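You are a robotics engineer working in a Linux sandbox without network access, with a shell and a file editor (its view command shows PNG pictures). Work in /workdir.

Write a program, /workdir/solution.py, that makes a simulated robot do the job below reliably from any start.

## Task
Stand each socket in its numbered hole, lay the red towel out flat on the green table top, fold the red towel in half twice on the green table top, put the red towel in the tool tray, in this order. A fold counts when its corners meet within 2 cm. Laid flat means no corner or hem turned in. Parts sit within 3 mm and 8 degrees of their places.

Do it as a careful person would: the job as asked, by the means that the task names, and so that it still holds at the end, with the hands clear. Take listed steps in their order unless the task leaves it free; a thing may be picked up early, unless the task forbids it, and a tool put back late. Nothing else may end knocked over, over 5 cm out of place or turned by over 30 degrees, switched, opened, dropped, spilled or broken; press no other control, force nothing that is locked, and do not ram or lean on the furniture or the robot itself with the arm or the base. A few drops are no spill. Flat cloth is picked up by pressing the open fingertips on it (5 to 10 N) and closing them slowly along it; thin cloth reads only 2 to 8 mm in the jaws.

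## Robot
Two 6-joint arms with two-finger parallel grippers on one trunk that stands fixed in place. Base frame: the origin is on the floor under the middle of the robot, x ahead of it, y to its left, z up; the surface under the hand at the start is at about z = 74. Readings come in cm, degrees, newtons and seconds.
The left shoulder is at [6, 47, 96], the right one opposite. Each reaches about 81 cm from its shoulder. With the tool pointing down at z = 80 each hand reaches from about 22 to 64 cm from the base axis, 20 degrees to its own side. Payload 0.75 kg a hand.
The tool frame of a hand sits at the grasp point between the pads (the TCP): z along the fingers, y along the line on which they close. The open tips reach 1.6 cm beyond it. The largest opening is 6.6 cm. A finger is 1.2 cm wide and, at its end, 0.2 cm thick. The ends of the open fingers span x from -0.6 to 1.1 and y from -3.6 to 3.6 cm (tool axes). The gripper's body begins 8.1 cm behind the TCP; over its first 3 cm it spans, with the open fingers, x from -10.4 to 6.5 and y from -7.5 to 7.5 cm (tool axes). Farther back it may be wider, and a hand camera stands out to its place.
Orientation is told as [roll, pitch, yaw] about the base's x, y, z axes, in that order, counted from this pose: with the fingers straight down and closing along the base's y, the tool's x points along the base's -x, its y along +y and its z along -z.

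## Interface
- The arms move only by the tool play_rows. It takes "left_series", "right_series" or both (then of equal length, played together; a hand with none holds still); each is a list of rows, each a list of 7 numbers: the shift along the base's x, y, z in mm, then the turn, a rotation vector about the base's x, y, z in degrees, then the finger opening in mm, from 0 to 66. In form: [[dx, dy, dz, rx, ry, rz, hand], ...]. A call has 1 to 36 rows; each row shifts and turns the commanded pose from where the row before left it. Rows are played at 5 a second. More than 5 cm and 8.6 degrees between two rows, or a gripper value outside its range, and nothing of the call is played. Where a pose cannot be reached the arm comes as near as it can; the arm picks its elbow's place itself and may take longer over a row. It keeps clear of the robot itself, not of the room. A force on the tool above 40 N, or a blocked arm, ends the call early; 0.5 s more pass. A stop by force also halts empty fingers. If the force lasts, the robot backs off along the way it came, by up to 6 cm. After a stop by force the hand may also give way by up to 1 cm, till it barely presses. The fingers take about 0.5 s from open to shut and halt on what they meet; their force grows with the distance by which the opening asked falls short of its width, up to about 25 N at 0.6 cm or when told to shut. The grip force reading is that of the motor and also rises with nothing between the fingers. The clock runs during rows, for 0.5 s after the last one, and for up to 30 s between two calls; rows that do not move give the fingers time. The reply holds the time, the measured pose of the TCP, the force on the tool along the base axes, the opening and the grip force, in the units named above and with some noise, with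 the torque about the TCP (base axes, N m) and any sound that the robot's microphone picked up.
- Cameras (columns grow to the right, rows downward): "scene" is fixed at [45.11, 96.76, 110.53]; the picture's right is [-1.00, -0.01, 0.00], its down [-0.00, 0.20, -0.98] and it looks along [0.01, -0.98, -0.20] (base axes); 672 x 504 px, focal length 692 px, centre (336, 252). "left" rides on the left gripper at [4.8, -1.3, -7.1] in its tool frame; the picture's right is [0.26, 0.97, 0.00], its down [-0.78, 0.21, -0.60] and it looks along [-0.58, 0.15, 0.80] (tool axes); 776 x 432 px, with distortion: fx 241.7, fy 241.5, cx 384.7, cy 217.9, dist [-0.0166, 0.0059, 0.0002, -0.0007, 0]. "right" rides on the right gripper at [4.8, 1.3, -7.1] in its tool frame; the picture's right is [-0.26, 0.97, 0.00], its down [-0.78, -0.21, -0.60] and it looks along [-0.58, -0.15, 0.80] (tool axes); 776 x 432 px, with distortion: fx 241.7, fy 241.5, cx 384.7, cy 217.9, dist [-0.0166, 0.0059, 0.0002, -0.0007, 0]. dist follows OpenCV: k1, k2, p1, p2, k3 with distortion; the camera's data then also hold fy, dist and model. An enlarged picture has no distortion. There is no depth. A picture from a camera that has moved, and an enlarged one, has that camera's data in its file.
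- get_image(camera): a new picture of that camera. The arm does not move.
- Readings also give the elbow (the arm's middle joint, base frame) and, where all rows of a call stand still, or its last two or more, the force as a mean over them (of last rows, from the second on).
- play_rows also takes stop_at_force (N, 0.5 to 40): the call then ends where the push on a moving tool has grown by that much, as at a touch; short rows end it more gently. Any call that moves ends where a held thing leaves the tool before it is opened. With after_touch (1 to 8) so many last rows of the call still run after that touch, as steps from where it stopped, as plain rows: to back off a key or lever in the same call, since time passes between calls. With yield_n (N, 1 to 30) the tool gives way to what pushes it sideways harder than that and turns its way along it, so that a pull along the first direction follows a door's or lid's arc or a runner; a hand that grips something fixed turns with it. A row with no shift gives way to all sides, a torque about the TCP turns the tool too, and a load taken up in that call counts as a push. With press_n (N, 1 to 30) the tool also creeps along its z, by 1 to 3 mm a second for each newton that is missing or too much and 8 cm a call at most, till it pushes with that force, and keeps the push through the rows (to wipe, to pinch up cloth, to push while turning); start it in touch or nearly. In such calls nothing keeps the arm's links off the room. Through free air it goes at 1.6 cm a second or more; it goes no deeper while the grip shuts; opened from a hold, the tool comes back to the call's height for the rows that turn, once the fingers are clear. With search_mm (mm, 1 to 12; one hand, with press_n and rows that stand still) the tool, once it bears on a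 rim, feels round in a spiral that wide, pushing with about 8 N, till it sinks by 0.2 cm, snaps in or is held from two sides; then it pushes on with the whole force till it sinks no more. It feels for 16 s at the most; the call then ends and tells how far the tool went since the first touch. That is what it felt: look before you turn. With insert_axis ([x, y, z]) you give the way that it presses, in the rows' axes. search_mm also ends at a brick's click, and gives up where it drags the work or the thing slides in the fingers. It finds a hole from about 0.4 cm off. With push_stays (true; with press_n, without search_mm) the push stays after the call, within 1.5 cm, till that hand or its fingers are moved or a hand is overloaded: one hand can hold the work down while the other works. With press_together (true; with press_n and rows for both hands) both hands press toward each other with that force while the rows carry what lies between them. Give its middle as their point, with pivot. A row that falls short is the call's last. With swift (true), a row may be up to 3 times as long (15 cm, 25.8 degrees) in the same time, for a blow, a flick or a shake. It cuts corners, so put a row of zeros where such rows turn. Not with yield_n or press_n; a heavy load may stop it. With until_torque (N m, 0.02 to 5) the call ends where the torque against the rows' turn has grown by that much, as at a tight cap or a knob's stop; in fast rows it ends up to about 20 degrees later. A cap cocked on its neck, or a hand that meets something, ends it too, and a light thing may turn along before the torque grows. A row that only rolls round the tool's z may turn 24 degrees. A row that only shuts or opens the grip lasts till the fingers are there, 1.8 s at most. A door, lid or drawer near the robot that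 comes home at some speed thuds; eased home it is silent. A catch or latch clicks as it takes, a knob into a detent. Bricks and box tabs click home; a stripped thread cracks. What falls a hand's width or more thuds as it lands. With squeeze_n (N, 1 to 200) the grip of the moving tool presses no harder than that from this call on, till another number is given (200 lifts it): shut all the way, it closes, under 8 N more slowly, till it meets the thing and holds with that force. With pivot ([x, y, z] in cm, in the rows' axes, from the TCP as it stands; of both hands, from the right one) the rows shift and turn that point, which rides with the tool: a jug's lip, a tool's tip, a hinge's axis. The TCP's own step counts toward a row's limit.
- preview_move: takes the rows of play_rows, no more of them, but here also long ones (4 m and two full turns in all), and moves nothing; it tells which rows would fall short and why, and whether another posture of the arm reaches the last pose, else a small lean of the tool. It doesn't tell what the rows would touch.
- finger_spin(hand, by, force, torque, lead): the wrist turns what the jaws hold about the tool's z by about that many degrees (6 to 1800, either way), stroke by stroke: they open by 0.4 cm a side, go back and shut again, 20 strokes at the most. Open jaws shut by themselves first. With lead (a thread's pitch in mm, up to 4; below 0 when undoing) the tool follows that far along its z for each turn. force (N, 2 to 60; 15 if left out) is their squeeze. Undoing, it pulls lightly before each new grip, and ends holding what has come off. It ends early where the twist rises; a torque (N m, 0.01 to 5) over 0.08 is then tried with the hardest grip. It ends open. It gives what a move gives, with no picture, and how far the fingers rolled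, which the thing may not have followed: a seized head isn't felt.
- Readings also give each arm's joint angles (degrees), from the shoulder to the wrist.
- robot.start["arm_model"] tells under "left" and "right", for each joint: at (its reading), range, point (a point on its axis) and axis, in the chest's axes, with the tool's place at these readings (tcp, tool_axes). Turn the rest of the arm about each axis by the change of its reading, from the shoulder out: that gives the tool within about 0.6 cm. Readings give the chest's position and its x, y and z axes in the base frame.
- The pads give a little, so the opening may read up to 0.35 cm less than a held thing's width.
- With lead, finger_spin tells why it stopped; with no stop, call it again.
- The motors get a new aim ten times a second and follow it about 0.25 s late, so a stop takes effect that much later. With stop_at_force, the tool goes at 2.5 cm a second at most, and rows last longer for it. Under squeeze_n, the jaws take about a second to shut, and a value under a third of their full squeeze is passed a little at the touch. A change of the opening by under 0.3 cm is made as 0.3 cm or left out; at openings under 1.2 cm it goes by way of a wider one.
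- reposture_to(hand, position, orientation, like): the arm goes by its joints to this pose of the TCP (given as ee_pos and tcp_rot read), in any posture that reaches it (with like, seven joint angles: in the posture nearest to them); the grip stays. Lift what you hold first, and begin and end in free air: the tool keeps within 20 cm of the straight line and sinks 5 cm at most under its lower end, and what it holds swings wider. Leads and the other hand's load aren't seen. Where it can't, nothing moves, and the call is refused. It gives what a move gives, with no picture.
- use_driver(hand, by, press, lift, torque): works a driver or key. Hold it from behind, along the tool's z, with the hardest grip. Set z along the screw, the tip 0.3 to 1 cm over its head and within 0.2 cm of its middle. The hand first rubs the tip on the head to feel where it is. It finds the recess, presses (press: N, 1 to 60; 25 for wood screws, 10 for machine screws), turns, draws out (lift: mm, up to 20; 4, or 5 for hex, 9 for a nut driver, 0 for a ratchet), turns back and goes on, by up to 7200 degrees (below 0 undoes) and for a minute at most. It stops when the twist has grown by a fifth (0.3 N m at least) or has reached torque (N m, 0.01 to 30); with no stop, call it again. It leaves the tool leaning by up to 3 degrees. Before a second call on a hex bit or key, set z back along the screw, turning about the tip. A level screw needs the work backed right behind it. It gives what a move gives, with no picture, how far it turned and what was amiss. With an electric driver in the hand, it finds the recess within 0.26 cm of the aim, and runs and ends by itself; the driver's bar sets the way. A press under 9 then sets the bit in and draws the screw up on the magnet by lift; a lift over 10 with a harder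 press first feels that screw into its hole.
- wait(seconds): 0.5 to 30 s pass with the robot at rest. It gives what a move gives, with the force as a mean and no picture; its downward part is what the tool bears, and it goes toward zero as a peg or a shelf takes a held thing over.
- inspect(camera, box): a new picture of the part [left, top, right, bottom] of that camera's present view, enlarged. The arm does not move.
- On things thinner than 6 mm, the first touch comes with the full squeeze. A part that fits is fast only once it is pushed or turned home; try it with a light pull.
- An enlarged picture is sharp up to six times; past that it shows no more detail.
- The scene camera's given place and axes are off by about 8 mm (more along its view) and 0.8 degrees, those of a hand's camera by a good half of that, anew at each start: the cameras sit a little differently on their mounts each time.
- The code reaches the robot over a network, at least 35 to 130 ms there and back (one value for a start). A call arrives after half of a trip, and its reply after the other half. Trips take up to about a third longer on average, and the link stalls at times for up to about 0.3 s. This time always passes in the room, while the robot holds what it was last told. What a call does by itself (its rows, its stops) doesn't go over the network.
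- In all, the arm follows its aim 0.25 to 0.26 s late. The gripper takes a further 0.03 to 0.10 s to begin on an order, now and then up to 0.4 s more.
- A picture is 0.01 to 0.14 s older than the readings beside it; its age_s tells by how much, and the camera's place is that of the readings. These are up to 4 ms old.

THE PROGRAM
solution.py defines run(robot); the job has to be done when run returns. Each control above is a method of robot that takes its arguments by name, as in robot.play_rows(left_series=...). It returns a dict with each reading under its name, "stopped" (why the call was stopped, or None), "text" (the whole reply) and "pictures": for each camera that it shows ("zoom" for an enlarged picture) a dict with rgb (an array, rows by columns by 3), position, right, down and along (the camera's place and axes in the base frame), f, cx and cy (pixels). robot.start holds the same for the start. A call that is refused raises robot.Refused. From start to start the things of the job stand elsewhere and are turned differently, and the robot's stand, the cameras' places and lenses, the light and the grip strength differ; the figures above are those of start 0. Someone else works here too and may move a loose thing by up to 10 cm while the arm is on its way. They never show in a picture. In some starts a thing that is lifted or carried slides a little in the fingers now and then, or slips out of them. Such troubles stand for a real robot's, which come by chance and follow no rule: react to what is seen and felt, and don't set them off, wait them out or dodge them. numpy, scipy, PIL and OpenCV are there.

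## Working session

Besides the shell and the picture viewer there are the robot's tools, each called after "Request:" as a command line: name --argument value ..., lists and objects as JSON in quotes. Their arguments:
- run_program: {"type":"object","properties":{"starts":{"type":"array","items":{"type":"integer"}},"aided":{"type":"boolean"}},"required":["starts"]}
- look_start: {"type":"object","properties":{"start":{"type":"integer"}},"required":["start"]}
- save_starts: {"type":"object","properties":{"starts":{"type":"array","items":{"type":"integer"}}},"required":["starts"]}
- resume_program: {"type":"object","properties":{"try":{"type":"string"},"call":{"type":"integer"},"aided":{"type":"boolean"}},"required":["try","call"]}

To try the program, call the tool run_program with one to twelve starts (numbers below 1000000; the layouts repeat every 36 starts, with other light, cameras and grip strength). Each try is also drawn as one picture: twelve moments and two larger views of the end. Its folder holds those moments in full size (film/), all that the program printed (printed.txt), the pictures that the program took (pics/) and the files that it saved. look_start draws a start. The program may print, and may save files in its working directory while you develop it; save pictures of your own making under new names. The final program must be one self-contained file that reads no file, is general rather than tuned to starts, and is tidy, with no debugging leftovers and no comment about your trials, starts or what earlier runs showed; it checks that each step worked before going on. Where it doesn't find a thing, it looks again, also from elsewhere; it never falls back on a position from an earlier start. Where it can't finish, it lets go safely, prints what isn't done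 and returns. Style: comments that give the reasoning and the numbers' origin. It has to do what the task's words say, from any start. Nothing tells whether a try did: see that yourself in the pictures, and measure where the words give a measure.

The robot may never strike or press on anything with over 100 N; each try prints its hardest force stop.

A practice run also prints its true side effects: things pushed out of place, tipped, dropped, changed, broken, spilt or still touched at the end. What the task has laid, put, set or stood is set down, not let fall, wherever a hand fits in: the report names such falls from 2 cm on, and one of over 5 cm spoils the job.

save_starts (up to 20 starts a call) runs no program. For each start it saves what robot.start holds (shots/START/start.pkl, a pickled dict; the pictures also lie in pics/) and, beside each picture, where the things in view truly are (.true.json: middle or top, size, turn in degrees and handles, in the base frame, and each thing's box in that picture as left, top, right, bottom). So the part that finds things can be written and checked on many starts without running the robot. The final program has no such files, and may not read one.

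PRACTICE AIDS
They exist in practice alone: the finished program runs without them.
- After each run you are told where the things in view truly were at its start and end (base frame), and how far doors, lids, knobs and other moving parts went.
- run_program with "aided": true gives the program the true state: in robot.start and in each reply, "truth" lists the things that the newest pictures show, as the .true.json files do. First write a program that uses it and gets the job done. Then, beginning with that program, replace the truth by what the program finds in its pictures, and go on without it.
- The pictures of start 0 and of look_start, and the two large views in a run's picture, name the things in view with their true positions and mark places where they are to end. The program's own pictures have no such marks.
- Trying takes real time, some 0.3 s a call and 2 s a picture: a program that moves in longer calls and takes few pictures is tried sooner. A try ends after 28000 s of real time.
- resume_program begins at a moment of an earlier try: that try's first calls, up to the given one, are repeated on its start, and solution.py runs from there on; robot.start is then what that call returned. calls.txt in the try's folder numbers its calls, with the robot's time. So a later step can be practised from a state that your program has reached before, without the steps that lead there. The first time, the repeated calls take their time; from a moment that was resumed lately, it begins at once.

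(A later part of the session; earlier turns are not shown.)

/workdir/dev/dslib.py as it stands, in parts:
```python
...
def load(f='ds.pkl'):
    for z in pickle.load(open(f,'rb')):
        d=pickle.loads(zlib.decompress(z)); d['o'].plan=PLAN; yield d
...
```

```bash
cd /workdir/dev; sed -n 400,760p p4_towel.py; cat hooks.py e16.py
```

```text
                        [(run, hanging + 2), (run - 7, hanging - 2.5), (half, (hanging + pleat) / 2),
                         (half + pleat, (hanging - pleat) / 2), (2, height + 1.2), (0, height)])

    def trail(self, grip):
        """Let the towel hang from one hand and draw it out across the table, so that its corners part."""
        arm, other = grip.arm, next(arm for arm in self.rig.arms if arm is not grip.arm)
        note('TRAIL', arm.name)  # dev
        self.rig.go(other, *other.by_joints(looking(other, (36, 38 * other.side, 104))), speed=20, opening=FULL_OPEN)
        grip = grip.turned(wrap(-0.25 * np.pi * arm.side - grip.heading))
        self.carry([grip], [[grip.holding_at(arm.tip(), 30)]], speed=14)
        if self.lay([grip], [np.array([43, MIDDLE + 22 * arm.side])], np.array([0, arm.side]), [(30, 32), (2, 4), (0, 2.5)]):
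            self.unpinch([grip])
        else:
            self.let_go([grip])

    def stretch(self, grips):
        """Part the hands until the cloth between them holds them back, then slacken it; gives their distance.
        Free arms keep step within 0.2; a lag of 0.8 is about 3 N."""
        rig, lag, width = self.rig, 0, 0

        def part(by):
            before = norm(rig.left.tip() - rig.right.tip())
            rig.move({arm: [shifted(arm.pose(), [0, arm.side * by / 2, 0])] for arm in rig.arms}, speed=4, rest=1)
            return before, norm(rig.left.tip() - rig.right.tip())

        while lag < 0.8 and width < 46 and self.holding(grips):
            before, width = part(2.0)
            lag = max(lag + 1.9 - (width - before), 0)
        return part(-lag - 1.0)[1]


# ---------------------------------------------------------------------------- the towel

class Towel(Hands):
    """Lays the towel flat, folds it twice and puts it in the tray."""

    def __init__(self, rig, tray, block):
        super().__init__(rig, tray, block)
        self.outline = None
        self.missed = np.zeros((0, 2))      # tips at which a pinch has failed since the towel last moved
        self.drags = 0                      # one-handed drags in a row
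        self.turned = 0.0                   # by how much the spreadings have turned the towel
        self.uses = np.zeros(4)             # how much each hem has been held of late
        self.taut = False                   # whether the last spreading ended with a drag over the table's edge

    def look(self, near=MIDDLE):
        """See the towel from four places, which between them leave nothing hidden by the fingers.
        If it is not where it was expected (y = near), look again where it is, or to both sides."""
        rig, sides = self.rig, [-22, 20, MIDDLE]
        for _ in range(5):
            views = []
            for x, y, roll in ((43, 16, 30), (38, 15, -30)):
                poses = {arm: reaching_look(arm, (x, near + arm.side * y, 105), arm.side * roll) for arm in rig.arms}
                for arm in rig.arms:
                    rig.unwind(arm, poses[arm])
                rig.move({arm: arm.by_joints(poses[arm]) for arm in rig.arms}, speed=20, rest=2,
                         openings=dict.fromkeys(rig.arms, FULL_OPEN))
                views += [rig.look(arm) for arm in rig.arms]
            try:
                self.outline = Outline(views)
            except Trouble:
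                if not sides:
                    raise
                near = sides.pop(0)
                continue
            o = self.outline; keep('outline', (o.line, 4)); note('OUTLINE area', int(o.area), 'middle', o.middle, o.depths, o.widths, o.dent, 0 if o.is_flat() else 1 if o.is_strip() else 2 if o.is_quarter() else None); tw('seen')  # dev
            if abs(np.clip(self.outline.middle[1], -22, 20) - near) < 13:
                return
            near = np.clip(self.outline.middle[1], -22, 20)

    # ------------------------------------------------------------ laying out

    def hem(self, a, b):
        """Which of the towel's four hems two tips would be the ends of, told by the way they face."""
        across = left_of(a.place - b.place)
        return round((bearing(across * np.sign(across @ (a.inward + b.inward))) - self.turned) / (np.pi / 2)) % 4

    def promise(self, a, b):
        """A hem's promise, less for tips that were missed, and for a hem that has been held of late:
        what one way of laying has left turned in, only another way brings out."""
        misses = sum((norm(self.missed - tip.place) < 4).sum() for tip in (a, b))
        return self.outline.promise(a, b) - 0.8 * misses - 2.5 * self.uses[self.hem(a, b)]

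    def far_end(self, hanging):
        """The x at which hands that lay outward end: the hem then lies on the table, if they reach so far."""
        return min(self.rig.front + 3 + hanging, 59)

    def spreading_grips(self, a, b):
        """Grips for two tips, and whether the towel is then laid outward: it keeps the same side up,
        as turning it over would turn the held hem back."""
        for left, right in sorted([(a, b), (b, a)], key=lambda two: two[1].place[1] - two[0].place[1]):
            outward = (left.inward + right.inward) @ left_of(left.place - right.place) > 0
            grips = unit(left.place - right.place)[1] > -0.4 and self.pair(
                lambda arm, tilt: self.corner_grips(arm, left if arm is self.rig.left else right, tilt),
                self.far_end(28) if outward else self.rig.front + 9)
            if grips:
                return grips, outward
        return None

    def spread(self, grips, outward, hem):
        """Lift the towel by two pinches, stretch it between them and lay it down."""
        rig = self.rig
        line, centre = (rig.left.tip() - rig.right.tip())[:2], (rig.left.tip() + rig.right.tip())[:2] / 2
        spin, width = wrap(np.pi / 2 - bearing(line)), max(norm(line) - 1.0, 16)

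        def rising(grip, share):
            half = (norm(line) + share * (width - norm(line))) / 2 * direction(bearing(line) + share * spin)
            place = centre + share * ((42 if outward else 50, MIDDLE) - centre) + grip.arm.side * half
            return grip.holding_at(place, 4 + 22 * np.sqrt(share), share * spin)

        note('spread', outward, int(spin / DEG), *[int((g.heading + spin) / DEG) for g in grips])  # dev
        if not self.carry(grips, [[rising(grip, share) for share in (0, 0.1, 0.4, 0.7, 1)] for grip in grips], speed=12):
            return self.give_up(grips)
        grips = [grip.turned(spin) for grip in grips]
        width = self.stretch(grips)
        inset = 1.2 + 2 * np.mean([np.abs(grip.gather) for grip in grips], axis=0)
        long_hem = width + 2 * inset[1] > FLAT.mean()
        note('eased', width, width + 2 * inset[1], rig.left.opening, rig.right.opening); tw('taut')  # dev
        hanging = FLAT[0 if long_hem else 1] - inset[0]
        end = self.far_end(hanging) if outward else rig.front + 4 + inset[0]
        ends = [np.array([end, MIDDLE + grip.arm.side * width / 2]) for grip in grips]
        if not self.holding(grips):
            laid = False
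        elif outward and long_hem:
            laid = self.drag_over_edge(grips, ends, hanging, 2.5)
        else:
            laid = self.touch_down(grips, ends, np.array([1 if outward else -1, 0]), hanging,
                                   end - rig.front if outward else 70 - 0.4 * max(hanging - 26, 0) - end, 2.5)
        if not laid:
            return self.give_up(grips)
        self.uses = 0.6 * self.uses + np.eye(4)[hem]
        self.turned, self.taut = np.pi * outward - hem * np.pi / 2, outward and long_hem
        self.unpinch(grips)

    def drag(self, grip, shift):
        """Drag the towel over the table by one pinch."""
        out = grip.place + shift - grip.arm.shoulder[:2]
        end = grip.arm.shoulder[:2] + unit(out) * min(norm(out), 63)
        end = np.maximum(end, [self.rig.front + 8, -24])
        note('DRAG', grip.arm.name, grip.place, end, label(grip.place - 1.5 * grip.gather))  # dev
        self.carry([grip], [[grip.holding_at(grip.arm.tip(), 4), grip.holding_at(end, 4), grip.holding_at(end, 2.5)]], speed=12)
        self.give_up([grip])

    def take(self, grips, tips):
        """Pinch at these tips; True if all hold. A miss is undone and remembered."""
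        if self.hover(grips, self.outline):
            if self.pinch(grips, 6.0):
                self.missed, self.taut = np.zeros((0, 2)), False
                return True
            tips = [tip for tip, grip in zip(tips, grips) if not self.holding([grip])]
            self.unpinch(grips)
        self.missed = np.r_[self.missed, [tip.place for tip in tips]]
        return False

    def open_further(self):
        """One step toward a flat towel. Hung up by the two ends of any hem, it falls open. If the
        best hems are out of reach, they are dragged nearer; with no hem at all, it is trailed."""
        outline, tips = self.outline, self.outline.tips()
        pairs = sorted(((self.promise(a, b), a, b) for a, b in itertools.combinations(tips, 2) if norm(a.place - b.place) > 16),
                       key=lambda pair: -pair[0])
        shift = (45, MIDDLE) - np.mean([outline.middle, *[(a.place + b.place) / 2 for _, a, b in pairs[:1]]], axis=0)
        may_drag = norm(shift) > 5 and self.drags < 2
        for promise, a, b in pairs:
            if may_drag and promise < pairs[0][0] - 1.2:
                break
            chosen = self.spreading_grips(a, b)
            if chosen:
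                note('CHOSEN', promise, *[x for t in (a, b) for x in (t.place, t.oddness, label(t.place))], 'best', pairs[0][0], 'hem', self.hem(a, b), self.uses)  # dev
                self.drags = 0
                if self.take(chosen[0], sorted((a, b), key=lambda tip: norm(tip.place - chosen[0][0].place))):
                    self.spread(*chosen, self.hem(a, b))
                return
        # A drag pulls the foremost tip, as cloth cannot be pushed; a trail takes the likeliest corner.
        lead = unit(shift) / 6 * may_drag
        for tip in sorted(tips, key=lambda tip: tip.oddness - tip.place @ lead + (norm(self.missed - tip.place) < 4).sum()):
            grips = sorted((grip for arm in self.rig.arms for grip in self.corner_grips(arm, tip)),
                           key=lambda grip: grip.cost + max(norm(grip.place + shift - grip.arm.shoulder[:2]) - 63, 0) / 5)[:1]
            if grips:
                self.drags = self.drags + 1 if may_drag else 0
                if self.take(grips, [tip]):
                    self.uses = np.zeros(4)
                    self.drag(grips[0], shift) if may_drag else self.trail(grips[0])
                return
        raise Trouble("the towel lies out of reach")

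    # ------------------------------------------------------------ folding

    # A towel that is lifted by a ridge along its middle line falls in half by itself, and both halves
    # hang equally long. Nothing has to be aimed at a corner, and no corner is creased.

    def fold_lengthwise(self):
        """The first fold: each hand pinches one end of the long middle line."""
        rig, outline = self.rig, self.outline
        hanging = (FLAT[0] - FOLD_PINCH) / 2
        end = rig.front + 5 + hanging
        grips = self.pair(lambda arm, tilt: self.grips_at(
            arm, outline.corners[int(arm is rig.right)].mean(0) - arm.side * 1.8 * outline.leftward,
            bearing(outline.outward), FOLD_PINCH, least_tilt=tilt), end)
        note('FOLD1', bool(grips))  # dev
        if not grips:
            return self.open_further()
        if not self.hover(grips, outline):
            return None
        if not self.pinch(grips, 7.0):
            return self.unpinch(grips)
        for arm in rig.arms: rig.look(arm)  # dev
        width = norm(rig.left.tip() - rig.right.tip())
        lifted = self.carry(grips, [[grip.holding_at(grip.arm.tip(), hanging + 3)] for grip in grips], speed=8, rest=1)
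        tw('up')  # dev
        grips = [grip.turned(-bearing(outline.outward)) for grip in grips]
        if lifted and self.drag_over_edge(grips, [np.array([end, -3 + grip.arm.side * width / 2]) for grip in grips], hanging, 2.2):
            return self.let_go(grips)
        return self.give_up(grips)

    def fold_crosswise(self, least):
        """The second fold: one hand pinches both layers in the middle of the strip, and goes on if
        the jaws read at least so much."""
        rig, outline = self.rig, self.outline
        hanging = (FLAT[1] - FOLD_PINCH) / 2
        grips = self.grips_at(rig.right, outline.corners.mean((0, 1)), bearing(outline.leftward), FOLD_PINCH)[:1]
        note('FOLD2', least, bool(grips))  # dev
        if not grips:
            return self.open_further()
        if not self.hover(grips, outline):
            return None
        rig.look(rig.left)  # dev
        self.pinch(grips, 8.0)
        for arm in rig.arms: rig.look(arm)  # dev
        if rig.right.opening < least:
            return self.unpinch(grips)
        grip = grips[0]
        grip.tilt = 0
        lifted = self.carry(grips, [[grip.holding_at(grip.arm.tip(), hanging + 4)]], speed=8, rest=2)
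        tw('up'); rig.look(rig.left); rig.robot.get_image(camera='scene')  # dev
        grips = [grip.turned(np.pi / 2 - grip.heading)]
        if lifted and self.drag_over_edge(grips, [np.array([rig.front + 5 + hanging, -16])], hanging, 1.5):
            return self.let_go(grips)
        return self.give_up(grips)

    # ------------------------------------------------------------ into the tray

    def stow(self, facing):
        """Bite the twice folded towel at its second fold, which faces this way, and lay it lengthwise in
        the tray; gives the way that the fold faces then. The outer finger, on the table, pushes all
        four layers up against the inner one."""
        rig, hanging = self.rig, FLAT[1] / 2 - 2
        edge, normal = self.outline.side(facing)
        grips = self.grips_at(rig.right, edge - 1.0 * normal, bearing(-normal), EDGE_PINCH, True)[:1]
        note('STOW', self.mode, bool(grips), self.tray)  # dev
        if not grips:
            raise Trouble("the folded towel lies out of reach")
        if not self.hover(grips, self.outline):
            return facing
        if not self.pinch(grips, 4.0):
            self.unpinch(grips)
            return facing
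        grip, place = grips[0], grips[0].arm.tip()[:2]
        grip.tilt = 0
        toward = direction(self.tray[2]) * np.sign(direction(self.tray[2]) @ (1, -1))
        end = np.maximum(self.tray[:2] + hanging / 2 * toward, [0, rig.wall + 8.5])
        spin = wrap(bearing(toward) - bearing(normal))
        if self.mode == 1 and toward[1] < -0.5:  # dev
            way = [grip.holding_at(place, 3.5), grip.holding_at(place + [1, -5], 4.5, 0.4 * spin), grip.holding_at(end - 26 * toward, 5.5, 0.8 * spin), grip.holding_at(end - 20 * toward, 5.5, spin), grip.holding_at(end - 3 * toward, 5, spin), grip.holding_at(end, 2, spin)]  # dev
            self.carry(grips, [way], speed=7); tw('down'); self.let_go([grip.turned(spin)])  # dev
            return toward  # dev
        # The hand rises along the towel, so that it peels off the table and does not slide.
        way = [grip.holding_at(place - back * normal, height) for back, height in ((0, 4), (3, 10), (8, hanging + 5))]
        if self.carry(grips, [way], speed=8, rest=2):
            tw('up')  # dev
            grips = [grip.turned(spin)]
            if self.touch_down(grips, [end], toward, hanging, hanging + 9, 2.0):
                self.let_go(grips)
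                return toward
        self.give_up(grips)
        return facing

    def look_at_tray(self):
        """Find the tray anew; gives the towel's outline if it is in sight there."""
        views = tray_views(self.rig, self.tray)
        tray = find_tray(views)
        if tray is None:
            raise Trouble("the tray was not found")
        self.tray = tray
        try:
            return Outline(views)
        except Trouble:
            return None

    # ------------------------------------------------------------ the whole job

    def lay_flat(self):
        """Open the towel until it lies flat. A drag over the table's edge leaves it the smoothest, so
        one is added if the towel came flat in another way."""
        flats = 0
        while self.rounds_left():
            flats += self.outline.is_flat()
            if self.outline.is_flat() and (self.taut or flats > 2):
                return
            self.open_further()
            self.look()

    def rounds_left(self):
        self.rounds += 1
        if CLOCK[0] > self.limit: raise Trouble('time')  # dev
        if self.rounds > 45:
            raise Trouble("the towel does not come to lie as it should")
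        return True

    def fold_twice(self):
        """Fold the flat towel twice; True if both folds have come out right."""
        while self.outline.is_flat() and self.rounds_left():
            self.fold_lengthwise()
            self.look()
            meet('fold1')  # dev
        slack = 0.0
        if not self.outline.is_strip() and self.outline.is_strip(1.0): note('BAD STRIP, going on'); slack = 1.0  # dev
        for least in (0.7, 0.7, 0.7, 0.28, 0.28, 0.28):
            if not self.outline.is_strip(slack):
                break
            self.fold_crosswise(least)
            self.look(-8)
            meet('fold2')  # dev
            slack = 1.0
        if not self.outline.is_quarter() and self.outline.is_quarter(2.0): note('BAD QUARTER, going on'); return True  # dev
        return self.outline.is_quarter()

    def put_away(self):
        """Put the folded towel in the tray; True if it lies there, still folded."""
        facing = np.array([1, 0])
        self.look_at_tray()
        while self.rounds_left():
            facing = self.stow(facing)
            seen = self.look_at_tray()
            meet('stow')  # dev
            if seen: note('OUTLINE area', int(seen.area), 'middle', seen.middle, seen.depths, seen.widths, seen.dent, 'beyond', beyond(self.tray, TRAY_SIZE, seen.line).max(), 2 if seen.is_quarter() else None)  # dev
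            if seen and beyond(self.tray, TRAY_SIZE, seen.line).max() < 0.5:
                self.outline = seen
                return seen.is_quarter(1.0)
            self.look(-22)
            if not self.outline.is_quarter(1.0):
                return False

    def run(self):
        self.rounds = 0
        self.look(-14)
        while True:
            self.lay_flat()
            note('FLAT')  # dev
            if self.fold_twice():
                if self.put_away():
                    return
                return note('GAVE UP after stow')  # dev
from p1_core import *  # dev

import pickle, time, os, sys, traceback
np.set_printoptions(precision=2, suppress=True, linewidth=220)
LOG = []; T0 = time.time(); CLOCK = [0.0, 0]; TRUTH = {}
def note(*a):
    a = ['%.2f' % x if isinstance(x, (float, np.floating)) else x for x in a]
    with open('notes.txt', 'a') as f: print('[c%d t%.0f w%.0f]' % (CLOCK[1], CLOCK[0], time.time() - T0), *a, file=f)
class Recorder:
    def __init__(s, robot):
        s.robot = robot; s.start = robot.start; s.Refused = robot.Refused; s.last = robot.start
        LOG.append(('start', {}, robot.start))
        for t in robot.start.get('truth', []): TRUTH[t['name']] = t
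    def __getattr__(s, name):
        def call(**k):
            r = getattr(s.robot, name)(**k); CLOCK[1] += 1
            if 't' in r: CLOCK[0] = r['t']
            if 'left_ee_pos' in r: s.last = r
            for t in r.get('truth', []): TRUTH[t['name']] = t
            q = dict(r)
            if r.get('pictures'): q['pictures'] = {c: {d: e for d, e in p.items() if d != 'rgb'} for c, p in r['pictures'].items()}
            LOG.append((name, k, q))
            if r.get('stopped'): note('STOPPED', r['stopped'])
            for key in r:
                if 'out of reach' in key or 'sound' in key: note('KEY', key, r[key])
            return r
        return call
def tw(tag):
    t = TRUTH.get('red towel')
    if not t: return None
    if tag: note(tag, *[(k, v) if k not in ('own_corners', 'lies_open', 'top_z') else v for k, v in t.items() if k not in ('name', 'box', 'corners', 'centre')])
    return np.array(t['own_corners'])
STATE = {}
def keep(tag, thing):
    STATE[(CLOCK[1], tag)] = pickle.dumps(thing)
def dump():
    pickle.dump(LOG, open('log.pkl', 'wb')); pickle.dump(STATE, open('state.pkl', 'wb'))
def harness(job):
    def run(robot):
        try: job(Recorder(robot))
        except Exception: note(traceback.format_exc()); print(traceback.format_exc()[-600:])
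        dump(); print('calls', CLOCK[1], 't', CLOCK[0], 'wall %.0f' % (time.time() - T0))
    return run
def label(place):
    c = tw(None)
    if c is None: return None
    d = np.linalg.norm(c[:, :2] - place, axis=1)
    return int(d.argmin()) if d.min() < 2.5 else None
def meet(tag):
    c = tw(None)
    if c is None: return
    z = c[:, 2]; c = c[:, :2]
    note('MEET', tag, 'a', c[0] - c[1], c[3] - c[2], 'b', c[0] - c[3], c[1] - c[2], 'max', np.linalg.norm(c[:, None] - c, axis=-1).max(), 'z', z)
from p4_towel import *  # dev
from hooks import *  # dev

def job(robot):
    keep('start', robot.start)
    rng = np.random.default_rng(int(robot.start['pictures']['scene']['rgb'].sum()))
    rig = Rig(robot)
    s = Sockets(rig, survey(rig))
    s.run()
    note('SOCKETS DONE astray', s.home - s.block[:2])
    t = Towel(rig, s.tray, s.block)
    t.mode, t.limit = int(rng.integers(2)), CLOCK[0] + 560
    t.run()

run = harness(job)
```

```bash
cd /workdir/dev; cat mkres.py; cat res.py | cut -c1-300 | head -20; cat build.sh; for r in ../runs/020_* ../runs/021_*; do echo $r $(grep -m1 -A1 "MEET fold1" $r/notes.txt | head -1 | cut -c1-120); done; cat devlib.py | head -60
```

```text
"""usage: mkres.py RUN:CALL ...  -> res.py, with what a resumed program needs of the earlier try."""
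from devlib import *
import sys, base64, p1_core as C
out={}
for a in sys.argv[1:]:
    n,c=a.split(':'); c=int(c); r=Run(n)
    base=r.get('resumed') or {}
    off=base.get('call',0)
    st=pickle.loads([v for k,v in r.state.items() if k[1]=='start'][0])
    rig=C.Rig(Fake(st)); last=None
    for name,k,rep in r.log[:c-off+1]:
        if 'left_ee_pos' in rep:
            last=rep
            for arm in rig.arms: arm.take(rep)
    e=r.get('errors')
    txt=open(r.d+'/notes.txt').read()
    wall,front=[float(x) for x in [l for l in txt.splitlines() if '] wall' in l][0].split()[-2:]]
    small=dict(st); small['pictures']={c_:dict(p,rgb=p['rgb'][::8,::8].copy()) for c_,p in st['pictures'].items()}; small.pop('truth',None); small.pop('text',None)
    extra={t:r.get(t,c-off) for t in ('tray',)}
    assert r.log[c-off][0]=='play_rows', r.log[c-off][0]
    out[tuple(np.round(last['left_ee_pos'][:2]+last['right_ee_pos'][:2],1))+(round(last['t']),)]=dict(start=small,errors=e,wall=wall,front=front,call=c,name=n,balance=[a.balance for a in rig.arms],truth=r.truth[c-off],**extra)
    print(a,last['t'],r.truth[c-off]['red towel']['own_corners'])
open('res.py','w').write('''
import base64, zlib
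RESUME = pickle.loads(zlib.decompress(base64.b64decode(%r)))
def resumed(robot):
    now = robot.start
    key = min(RESUME, key=lambda k: abs(k[4] - now['t']) + norm(np.array(k[:4]) - (now['left_ee_pos'][:2] + now['right_ee_pos'][:2])))
    s = RESUME[key]; robot.start = s['start']; keep('start', s['start']); keep('errors', s['errors']); keep('resumed', dict(call=s['call']))
    for k, v in s['truth'].items(): TRUTH.setdefault(k, v)
    rig = Rig(robot); rig.wall, rig.front = s['wall'], s['front']; note('RESUMED', s['name'], s['call']); note('wall', rig.wall, rig.front)
    for arm, e, b in zip(rig.arms, s['errors'], s['balance']):
        arm.errors, arm.balance = e, b; arm.read = np.array(now[arm.name + '_joint angles'])[MOVING_JOINTS] * DEG * arm.signs; arm.take(now)
        arm.asked = 0.0 if arm.opening < 1.5 else arm.opening
    rig.saved = s
    return rig
'''%base64.b64encode(__import__('zlib').compress(pickle.dumps(out))).decode())

import base64, zlib
RESUME = pickle.loads(zlib.decompress(base64.b64decode('eJyMvAdUa2l6Lcgl5yxAmSQQiJyRQBJRICGSiCIKJKJIksgZLlnkHC4XLjneXFXdtru6q7s6uNt+Di/MmrfWjLvfc7mD7eU1b82M15o182b/oqrddvu9ZerUqSMh6ej7vv3tvb9D/WfCcrvM+5kZ+Rnd4nKNXp29Hd2DEXWNXTpNREev1tCq0ulUg1tGa32jSqvSbW1uGa1Mr8F/1YbBbg15xrwpaWthfm6reIsrszA+S9nKz8+X
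def resumed(robot):
    now = robot.start
    key = min(RESUME, key=lambda k: abs(k[4] - now['t']) + norm(np.array(k[:4]) - (now['left_ee_pos'][:2] + now['right_ee_pos'][:2])))
    s = RESUME[key]; robot.start = s['start']; keep('start', s['start']); keep('errors', s['errors']); keep('resumed', dict(call=s['call']))
    for k, v in s['truth'].items(): TRUTH.setdefault(k, v)
    rig = Rig(robot); rig.wall, rig.front = s['wall'], s['front']; note('RESUMED', s['name'], s['call']); note('wall', rig.wall, rig.front)
    for arm, e, b in zip(rig.arms, s['errors'], s['balance']):
        arm.errors, arm.balance = e, b; arm.read = np.array(now[arm.name + '_joint angles'])[MOVING_JOINTS] * DEG * arm.signs; arm.take(now)
        arm.asked = 0.0 if arm.opening < 1.5 else arm.opening
    rig.saved = s
    return rig
#!/bin/bash
# usage: build.sh parts...   (concatenates into ../solution.py, dropping lines marked "# dev")
cd /workdir/dev
keep=0; for f in "$@"; do [ "$f" = hooks.py ] && keep=1; done
python3 - $keep "$@" <<'P'
import sys,re
keep=sys.argv[1]=='1'; out=[]
for f in sys.argv[2:]:
    for l in open(f):
        if re.search(r'# dev\s*$',l) and (not keep or l.startswith('from ')): continue
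        out.append(l)
s=''.join(out); s=re.sub(r'\n{4,}','\n\n\n',s)
open('/workdir/solution.py','w').write(s); compile(s,'solution.py','exec'); print(len(s.splitlines()),'lines')
P
../runs/020_start36 [c170 t275 w1186] MEET fold1 a [0.4 0.1] [-0.2 -1.6] b [ 1.7 -38. ] [ 1.1 -39.7] max 39.72 z [74.3 74.1 74.1 74.3]
../runs/020_start37 [c173 t282 w1282] MEET fold1 a [-0.1 0. ] [-0.5 -0.5] b [ 0. -39.] [ -0.4 -39.5] max 39.50 z [74.9 74.1 74.1 74.6]
../runs/020_start39
../runs/020_start40
../runs/020_start42 [c153 t258 w1163] MEET fold1 a [-0.5 -0.1] [-0.7 -0.6] b [ -0.5 -39.1] [ -0.7 -39.6] max 39.72 z [74.2 74.1 74.1 74.7]
../runs/020_start43 [c200 t346 w1475] MEET fold1 a [ 1.4 -1.8] [-1.5 -2.2] b [ 2.3 -39.1] [ -0.6 -39.5] max 41.31 z [74.1 74.1 74.1 74.2]
../runs/020_start45
../runs/020_start46 [c265 t448 w1851] MEET fold1 a [-0.1 -1.4] [-1.3 -2.3] b [ -0.6 -38. ] [ -1.8 -38.9] max 40.34 z [74.3 74.1 74.7 75.5]
../runs/020_start48
../runs/020_start49 [c115 t184 w827] MEET fold1 a [-0.2 -0.2] [-0.3 -0.7] b [ -0.3 -39. ] [ -0.4 -39.5] max 39.70 z [74.4 74.1 74.1 74.1]
../runs/020_start51 [c195 t341 w1445] MEET fold1 a [-0.1 0.5] [-1.7 0.9] b [ 0.8 39.2] [-0.8 39.6] max 40.11 z [74.7 74.1 74.1 74.7]
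../runs/020_start53
../runs/021_start38
../runs/021_start41 [c255 t386 w980] MEET fold1 a [-0.5 0. ] [-0.6 -0.6] b [ -0.1 -38.8] [ -0.2 -39.4] max 39.41 z [74.2 74.1 74.2 74.1]
../runs/021_start44 [c284 t444 w1273] MEET fold1 a [-0.4 -0.4] [-0.7 -1.2] b [ -0.4 -38.8] [ -0.7 -39.6] max 40.02 z [74.4 74.1 74.1 74.2]
../runs/021_start47 [c349 t516 w1439] MEET fold1 a [0.5 0.6] [0.6 0.5] b [ 0.2 39.4] [ 0.3 39.3] max 39.91 z [74.1 74.4 74.7 74.1]
../runs/021_start50 [c293 t433 w1116] MEET fold1 a [0.4 0.7] [1.5 1.7] b [-0.4 38.2] [ 0.7 39.2] max 39.92 z [74.1 74.1 75.6 75.1]
../runs/021_start52 [c352 t543 w1565] MEET fold1 a [-0.6 0.4] [ 0. -0.1] b [ -0.6 -38.9] [ 0. -39.4] max 39.40 z [74.7 74.4 74.1 74.2]
../runs/021_start54
../runs/021_start55
../runs/021_start56 [c272 t391 w984] MEET fold1 a [0.4 0.3] [0.7 0.1] b [ 0.2 39.5] [ 0.5 39.3] max 39.61 z [74.1 74.7 74.7 74.6]
../runs/021_start57
../runs/021_start71 [c248 t342 w795] MEET fold1 a [-0.6 1.3] [3.1 0.8] b [ -2.2 -38.8] [ 1.5 -39.3] max 40.13 z [74.3 74.1 74.1 74.5]
../runs/021_start72 [c323 t485 w1451] MEET fold1 a [-0.3 0.5] [-0.7 -0.3] b [ 0.2 -38.8] [ -0.2 -39.6] max 39.60 z [74.2 74.1 74.3 74.4]
import pickle, numpy as np, cv2, json, glob, os
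def loadpic(f):
    d=json.load(open(f[:-4]+'.json')); d={k:(np.array(v,float) if isinstance(v,list) else v) for k,v in d.items()}
    d['rgb']=cv2.imread(f)[:,:,::-1].copy(); return d
def start(s): return pickle.load(open(f'/workdir/shots/{s}/start.pkl','rb'))
class Fake:
    def __init__(s,st): s.start=st
def true(s):
    th={}
    for c in ('scene','right','left'):
        for t in json.load(open(f'/workdir/shots/{s%36}/pics/000_{c}.true.json'))['things']: th[t['name']]=t
    return th
class Run:
    """Views of a recorded run, keyed by my call number."""
    def __init__(s,name,core=None):
        import p1_core as C
        d='/workdir/runs/'+name; s.d=d
        s.log=pickle.load(open(d+'/log.pkl','rb')); s.state={k:v for k,v in pickle.load(open(d+'/state.pkl','rb')).items()}
        st=s.log[0][2]
        if 'arm_model' not in st or len(st.get('pictures',{}))<3: st=pickle.loads([v for k,v in s.state.items() if k[1]=='start'][0])
        s.rig=C.Rig(Fake(st)); s.V={}; s.truth={}; s.pose={}; T={t['name']:t for t in st.get('truth',[])}
        fs=sorted((f for f in glob.glob(d+'/pics/*.png') if '/000_' not in f),key=lambda f:int(os.path.basename(f).split('_')[0]))
        n=sum(1 for x in s.log[1:] if x[0] in('get_image','inspect')); fs=fs[len(fs)-n:]; s.files={}
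        for c,(n,a,r) in enumerate(s.log):
            if c==0: continue
            T=dict(T); T.update({t['name']:t for t in r.get('truth',[])}); s.truth[c]=T
            if n in('get_image','inspect'):
                f=fs[len(s.files)]; s.files[c]=f
                if a['camera']!='scene': s.V[c]=C.View(loadpic(f),getattr(s.rig,a['camera']))
            elif 'left_ee_pos' in r:
                for arm in s.rig.arms: arm.take(r)
        s.errors()
    def get(s,tag,upto=1e9):
        k=[k for k in s.state if k[1]==tag and k[0]<=upto]
        return pickle.loads(s.state[max(k)]) if k else None
    def errors(s,upto=1e9):
        e=s.get('errors',upto)
        if e is not None:
            for a,x in zip(s.rig.arms,e): a.errors=x
```

```bash
cd /workdir/dev; cat t_pic.py; sed -n '/FOLD1/,$p' ../runs/020_start49/notes.txt | cut -c1-220 | head -40; python3 - <<'E'
import pickle
L=pickle.load(open('../runs/020_start49/log.pkl','rb'))
for i in range(100,120): print(i,L[i][0],L[i][1].get('camera'),L[i][2].get('t'))
E
```

```text
# usage: t_pic.py COLS W run:call[,call] ...  raw pictures at these get_image calls (or ranges a-b); env CROP=l,t,r,b
from t_out import *
ims=[];lab=[]; cols=int(sys.argv[1]); W=int(sys.argv[2])
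for a in sys.argv[3:]:
    n,cs=a.split(':'); n=n.replace('_','_start'); r=Run(n); sel=[]
    for c in cs.split(','):
        if '-' in c: lo,hi=map(int,c.split('-')); sel+=[k for k in r.files if lo<=k<=hi]
        else: sel.append(next(k for k in r.files if k>=int(c)))
    for c in sel:
        im=cv2.imread(r.files[c])
        if os.environ.get('CROP'): l,t,rr,b=map(int,os.environ['CROP'].split(',')); im=im[t:b,l:rr]
        elif im.shape[1]!=776: im=cv2.resize(im[100:100+374],(776,432))
        ims.append(im.copy()); lab.append('%s c%d %s'%(n.replace('start',''),c,r.log[c][1]['camera']))
mont(ims,'/workdir/v/a.jpg',cols,W,lab)
[c93 t148 w658] FOLD1 True
[c102 t162 w712] pinch ('left', -87, 0, 0.3, 0.24, 22.4) ('right', 92, 0, 0.24, 0.24, 23.0) 7.00 [(0.28, 6.4), (0.24, 22.4)] [(0.24, 23.5)]
[c102 t162 w712] pinched 77.00 [[33.0, -18.4, 74.1], [58.4, -17.6, 74.5], [57.4, 21.8, 74.4], [32.1, 20.5, 74.1]] 0.87
[c103 t165 w732] up 90.10 [[44.2, -18.2, 75.5], [46.1, -17.8, 75.5], [45.1, 21.5, 75.1], [44.8, 20.8, 75.5]] 0.11
[c104 t169 w765] hanging 90.10 [[20.2, -23.1, 75.5], [21.5, -22.7, 75.4], [22.8, 16.5, 75.1], [22.3, 15.9, 75.6]] 0.09
[c106 t174 w804] down 78.00 [[29.4, -22.8, 74.4], [29.6, -22.6, 74.1], [30.0, 16.9, 74.1], [29.7, 16.2, 74.1]] 0.47
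[c108 t177 w812] left 75.70 [[29.4, -22.8, 74.4], [29.6, -22.6, 74.1], [30.0, 16.9, 74.1], [29.7, 16.2, 74.1]] 0.51
[c115 t184 w827] OUTLINE area 582 middle [35.49 -3.17] [14.7 14.9] [39.88 39.37] 1.09 1
[c115 t184 w827] seen 75.70 [[29.4, -22.8, 74.4], [29.6, -22.6, 74.1], [30.0, 16.9, 74.1], [29.7, 16.2, 74.1]] 0.51
[c115 t184 w827] MEET fold1 a [-0.2 -0.2] [-0.3 -0.7] b [ -0.3 -39. ] [ -0.4 -39.5] max 39.70 z [74.4 74.1 74.1 74.1]
[c115 t184 w827] FOLD2 8.00 True
[c122 t202 w898] pinch ('right', 0, 0, 0.48, 0.32, 22.8) 8.00 [(0.32, 22.8)]
[c122 t202 w898] pinched 77.50 [[28.9, -19.6, 74.3], [29.1, -19.3, 74.1], [29.8, 13.8, 74.1], [29.5, 13.0, 74.1]] 0.42
[c123 t202 w900] HALVES [23.  17.4] [ 17.18  16.39 -15.91 -16.2 ]
[c125 t204 w912] pressed 77.20 [[28.9, -19.5, 74.3], [29.0, -19.3, 74.1], [29.8, 13.6, 74.1], [29.5, 12.8, 74.1]] 0.42
[c126 t206 w923] opened 76.00 [[28.7, -21.8, 74.2], [28.9, -21.6, 74.1], [29.9, 16.5, 74.1], [29.6, 15.7, 74.1]] 0.48
[c127 t208 w929] left 75.70 [[28.7, -21.8, 74.3], [28.9, -21.6, 74.1], [29.9, 16.5, 74.1], [29.6, 15.7, 74.1]] 0.50
[c134 t216 w943] OUTLINE area 549 middle [35.62 -3.51] [12.54 15.95] [38.62 38.53] 1.16 None
[c134 t216 w943] seen 75.70 [[28.7, -21.8, 74.3], [28.9, -21.6, 74.1], [29.9, 16.5, 74.1], [29.6, 15.7, 74.1]] 0.50
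[c134 t216 w943] MEET fold2 a [-0.2 -0.2] [-0.3 -0.8] b [ -0.9 -37.5] [ -1.  -38.1] max 38.32 z [74.3 74.1 74.1 74.1]
[c134 t216 w943] REOPEN 3.50
[c134 t216 w943] CHOSEN 3.24 [ 27.94 -21.64] 0.18 0 [30.6  16.37] 0.22 2 best 3.24
[c143 t231 w990] pinch ('left', -137, 0, 0.32, 0.22, 22.9) ('right', 130, 0, 0.0, 0.0, 18.0) 3.50 [(0.28, 3.3), (0.22, 22.9)] [(0.0, 17.4)]
[c143 t231 w990] pinched 76.90 [[31.6, -20.5, 74.3], [31.9, -19.6, 74.1], [33.0, 13.3, 74.1], [34.0, 12.1, 74.3]] 0.44
[c145 t234 w1002] pressed 77.00 [[31.9, -20.4, 74.2], [32.2, -19.6, 74.1], [33.3, 13.2, 74.1], [35.4, 11.0, 74.2]] 0.44
[c146 t236 w1015] opened 75.80 [[27.7, -23.5, 75.5], [28.2, -22.6, 74.1], [28.3, 17.3, 74.1], [29.2, 16.0, 74.4]] 0.49
[c147 t238 w1021] left 75.70 [[27.7, -22.9, 75.3], [27.9, -22.1, 74.1], [28.2, 17.2, 74.1], [29.1, 16.0, 74.3]] 0.50
[c154 t246 w1035] OUTLINE area 557 middle [33.89 -2.69] [13.76 14.44] [40.99 39.07] 1.34 1
[c154 t246 w1035] seen 75.70 [[27.7, -22.9, 75.3], [27.9, -22.1, 74.1], [28.2, 17.2, 74.1], [29.1, 16.0, 74.3]] 0.50
[c154 t246 w1035] CHOSEN 2.09 [ 41.16 -21.87] 0.12 None [40.56 16.59] 1.01 None best 2.09
[c162 t257 w1076] pinch ('left', -45, 0, 1.1, 1.08, 20.2) ('right', 47, 0, 0.34, 0.32, 22.9) 3.50 [(1.08, 20.2)] [(0.32, 22.9)]
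[c162 t257 w1076] pinched 77.60 [[27.1, -22.1, 75.2], [27.1, -21.1, 74.1], [26.6, 14.7, 74.1], [28.7, 13.8, 74.4]] 0.41
[c162 t257 w1076] spread True 0 -44 48
[c169 t268 w1128] eased 32.45 43.52 1.08 0.32
[c169 t268 w1128] taut 101.00 [[37.5, -18.9, 91.9], [38.7, -20.7, 91.9], [43.3, 15.5, 82.1], [41.7, 18.1, 91.4]] 0.19
[c170 t272 w1143] hanging 103.30 [[15.8, -18.9, 93.9], [17.0, -20.6, 93.9], [22.3, 15.5, 83.8], [20.8, 18.1, 93.0]] 0.18
[c172 t278 w1178] down 79.10 [[43.7, -19.8, 74.2], [44.7, -21.7, 74.1], [37.5, 16.1, 74.1], [45.3, 18.1, 74.1]] 0.46
[c174 t282 w1196] pressed 77.30 [[41.0, -17.3, 74.2], [41.3, -19.3, 74.1], [36.8, 15.1, 74.1], [44.0, 17.0, 74.2]] 0.45
[c175 t284 w1207] opened 76.50 [[43.9, -19.8, 74.3], [44.2, -21.6, 74.1], [38.7, 17.3, 74.1], [45.7, 18.7, 74.2]] 0.52
[c176 t285 w1211] left 76.60 [[43.8, -19.5, 74.3], [44.1, -21.2, 74.1], [38.8, 17.5, 74.1], [46.0, 18.9, 74.2]] 0.53
100 play_rows None 159.9
101 play_rows None 161.1
102 play_rows None 162.5
103 play_rows None 165.2
104 play_rows None 168.8
105 play_rows None 172.6
106 play_rows None 174.3
107 play_rows None 175.6
108 play_rows None 177.4
109 play_rows None 178.6
110 play_rows None 181.0
111 get_image left None
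112 get_image right None
113 play_rows None 184.3
114 get_image left None
115 get_image right None
116 play_rows None 186.9
117 get_image right None
118 play_rows None 188.7
119 play_rows None 189.8
```

```bash
cd /workdir/dev; sed -n '/FOLD1/,$p' ../runs/021_start41/notes.txt | cut -c1-260 | head -70
```

```text
[c232 t344 w799] FOLD1 True
[c240 t364 w872] pinch ('left', -87, 0, 0.52, 0.23, 32.8) ('right', 92, 0, 0.48, 0.23, 33.5) 7.00 [(0.23, 32.8)] [(0.23, 33.5)]
[c240 t364 w872] pinched 76.80 [[32.4, -20.1, 74.1], [57.5, -18.6, 74.1], [55.3, 20.3, 74.1], [30.1, 18.9, 74.1]] 0.89
[c243 t367 w898] up 91.20 [[44.4, -19.2, 76.5], [44.6, -19.0, 76.5], [44.2, 19.7, 76.4], [43.8, 19.2, 77.1]] 0.11
[c244 t371 w919] hanging 91.00 [[21.1, -22.7, 76.3], [21.2, -22.4, 76.4], [22.6, 16.3, 76.0], [22.3, 16.1, 76.7]] 0.10
[c246 t376 w952] down 78.00 [[30.4, -22.8, 74.2], [30.9, -22.7, 74.1], [31.2, 16.7, 74.2], [30.5, 16.1, 74.1]] 0.47
[c248 t379 w965] left 75.80 [[30.4, -22.7, 74.2], [30.9, -22.7, 74.1], [31.1, 16.7, 74.2], [30.5, 16.1, 74.1]] 0.52
[c255 t386 w980] OUTLINE area 585 middle [37.73 -2.96] [14.9 14.9] [39.57 39.31] 0.97 1
[c255 t386 w980] seen 75.80 [[30.4, -22.7, 74.2], [30.9, -22.7, 74.1], [31.1, 16.7, 74.2], [30.5, 16.1, 74.1]] 0.52
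[c255 t386 w980] MEET fold1 a [-0.5  0. ] [-0.6 -0.6] b [ -0.1 -38.8] [ -0.2 -39.4] max 39.41 z [74.2 74.1 74.2 74.1]
[c255 t386 w980] FOLD2 0.70 True
[c264 t405 w1067] pinch ('right', 0, 0, 0.59, 0.39, 32.8) 8.00 [(0.56, 4.0), (0.39, 32.8)]
[c264 t405 w1067] pinched 76.60 [[30.3, -21.0, 74.2], [30.8, -21.0, 74.1], [31.5, 15.3, 74.2], [30.9, 14.7, 74.1]] 0.48
[c268 t408 w1099] pressed 76.80 [[30.3, -21.0, 74.2], [30.8, -21.0, 74.1], [31.4, 15.2, 74.2], [30.9, 14.6, 74.1]] 0.48
[c269 t411 w1118] opened 76.60 [[30.3, -21.2, 74.2], [30.8, -21.1, 74.1], [31.4, 15.3, 74.1], [30.9, 14.6, 74.1]] 0.48
[c270 t413 w1122] left 76.60 [[30.3, -21.2, 74.2], [30.8, -21.1, 74.1], [31.4, 15.3, 74.1], [30.9, 14.6, 74.1]] 0.48
[c277 t422 w1138] OUTLINE area 540 middle [37.7  -2.97] [15.04 14.76] [36.5  36.27] 1.06 None
[c277 t422 w1138] seen 76.60 [[30.3, -21.2, 74.2], [30.8, -21.1, 74.1], [31.4, 15.3, 74.1], [30.9, 14.6, 74.1]] 0.48
[c277 t422 w1138] MEET fold2 a [-0.5 -0.1] [-0.5 -0.7] b [ -0.6 -35.8] [ -0.6 -36.4] max 36.52 z [74.2 74.1 74.1 74.1]
[c277 t422 w1138] FOLD2 0.70 True
[c286 t440 w1237] pinch ('right', 0, 0, 0.45, 0.33, 33.3) 8.00 [(0.43, 5.5), (0.33, 33.3)]
[c286 t440 w1237] pinched 78.40 [[30.6, -19.0, 74.2], [31.0, -18.9, 74.1], [31.7, 13.7, 74.1], [31.2, 13.1, 74.1]] 0.43
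[c290 t443 w1262] pressed 77.80 [[30.5, -19.1, 74.2], [31.0, -19.1, 74.1], [31.7, 13.7, 74.2], [31.3, 13.3, 74.1]] 0.43
[c291 t451 w1305] opened 76.30 [[30.4, -21.4, 74.2], [30.9, -21.3, 74.1], [31.5, 15.9, 74.1], [31.1, 15.5, 74.1]] 0.48
[c292 t452 w1311] left 76.20 [[30.4, -21.4, 74.2], [30.9, -21.3, 74.1], [31.5, 15.9, 74.1], [31.1, 15.5, 74.1]] 0.48
[c299 t461 w1328] OUTLINE area 555 middle [37.95 -2.75] [14.91 14.84] [37.4 37.3] 0.80 None
[c299 t461 w1328] seen 76.20 [[30.4, -21.4, 74.2], [30.9, -21.3, 74.1], [31.5, 15.9, 74.1], [31.1, 15.5, 74.1]] 0.48
[c299 t461 w1328] MEET fold2 a [-0.5 -0.1] [-0.4 -0.4] b [ -0.7 -36.9] [ -0.6 -37.2] max 37.32 z [74.2 74.1 74.1 74.1]
[c299 t461 w1328] FOLD2 0.70 True
[c308 t479 w1435] pinch ('right', 0, 0, 0.44, 0.33, 32.9) 8.00 [(0.42, 8.0), (0.33, 32.9)]
[c308 t479 w1435] pinched 77.80 [[30.5, -19.3, 74.2], [30.9, -19.2, 74.1], [31.5, 13.6, 74.1], [31.1, 13.2, 74.1]] 0.42
[c312 t481 w1457] pressed 77.80 [[30.5, -19.3, 74.2], [30.9, -19.3, 74.1], [31.5, 13.6, 74.1], [31.2, 13.3, 74.1]] 0.43
[c313 t483 w1467] opened 77.00 [[30.6, -21.4, 74.2], [31.0, -21.4, 74.1], [31.6, 15.2, 74.1], [31.2, 14.9, 74.1]] 0.48
[c314 t485 w1473] left 76.70 [[30.6, -21.4, 74.2], [31.0, -21.4, 74.1], [31.6, 15.2, 74.1], [31.2, 14.9, 74.1]] 0.48
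[c321 t494 w1489] OUTLINE area 543 middle [37.99 -3.1 ] [14.97 14.76] [36.86 36.39] 0.93 None
[c321 t494 w1489] seen 76.70 [[30.6, -21.4, 74.2], [31.0, -21.4, 74.1], [31.6, 15.2, 74.1], [31.2, 14.9, 74.1]] 0.48
[c321 t494 w1489] MEET fold2 a [-0.4  0. ] [-0.4 -0.3] b [ -0.6 -36.3] [ -0.6 -36.6] max 36.61 z [74.2 74.1 74.1 74.1]
[c321 t494 w1489] FOLD2 0.28 True
[c330 t512 w1574] pinch ('right', 0, 0, 0.44, 0.33, 33.6) 8.00 [(0.42, 8.2), (0.33, 33.6)]
[c330 t512 w1574] pinched 78.50 [[30.8, -19.0, 74.2], [31.2, -19.0, 74.1], [31.9, 13.7, 74.1], [31.5, 13.4, 74.1]] 0.42
[c333 t516 w1603] up 98.00 [[31.3, -3.0, 78.6], [31.8, -3.2, 78.2], [31.7, -2.0, 78.0], [31.5, -2.0, 78.5]] 0.06
[c336 t521 w1632] hanging 96.90 [[21.3, -22.8, 77.3], [21.4, -22.4, 77.0], [20.6, -22.7, 76.9], [20.5, -22.5, 77.4]] 0.06
[c338 t527 w1674] down 78.80 [[32.6, -23.4, 74.1], [32.1, -22.6, 74.2], [31.8, -23.0, 74.3], [31.6, -22.8, 74.3]] 0.21
[c340 t530 w1684] left 75.60 [[32.6, -23.4, 74.1], [32.2, -22.6, 74.2], [31.8, -23.0, 74.3], [31.7, -22.8, 74.3]] 0.25
[c347 t538 w1693] OUTLINE area 299 middle [ 41.95 -15.9 ] [20.21 20.32] [15.09 14.67] 0.75 2
[c347 t538 w1693] seen 75.60 [[32.6, -23.4, 74.1], [32.2, -22.6, 74.2], [31.8, -23.0, 74.3], [31.7, -22.8, 74.3]] 0.25
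[c347 t538 w1693] MEET fold2 a [ 0.4 -0.8] [-0.1  0.2] b [ 0.9 -0.6] [0.4 0.4] max 1.08 z [74.1 74.2 74.3 74.3]
[c354 t548 w1705] find_tray [ 40.7  -47.2    1.47] 1.22
[c354 t548 w1705] STOW 1 True [ 40.7  -47.2    1.47]
[c361 t562 w1729] pinch ('right', 89, 0, 0.44, 0.43, 32.8) 4.00 [(0.43, 32.8)]
[c361 t562 w1729] pinched 76.70 [[31.6, -23.2, 74.1], [31.1, -22.5, 74.2], [30.8, -22.8, 74.3], [30.6, -22.7, 74.3]] 0.24
[c363 t571 w1784] down 77.50 [[33.3, -37.8, 74.5], [33.9, -37.5, 74.6], [33.6, -37.2, 74.7], [33.7, -37.1, 74.9]] 0.25
[c365 t575 w1794] left 75.90 [[33.3, -37.8, 74.5], [33.9, -37.6, 74.6], [33.6, -37.2, 74.7], [33.7, -37.2, 74.9]] 0.26
[c373 t585 w1806] find_tray [ 40.7  -47.2    1.47] 0.80
[c373 t585 w1806] MEET stow a [-0.6 -0.2] [0.1 0. ] b [-0.4 -0.6] [ 0.3 -0.4] max 0.72 z [74.5 74.6 74.7 74.9]
[c373 t585 w1806] OUTLINE area 303 middle [ 40.17 -47.48] [15.05 14.55] [20.55 20.59] 0.47 beyond -3.09 2
```

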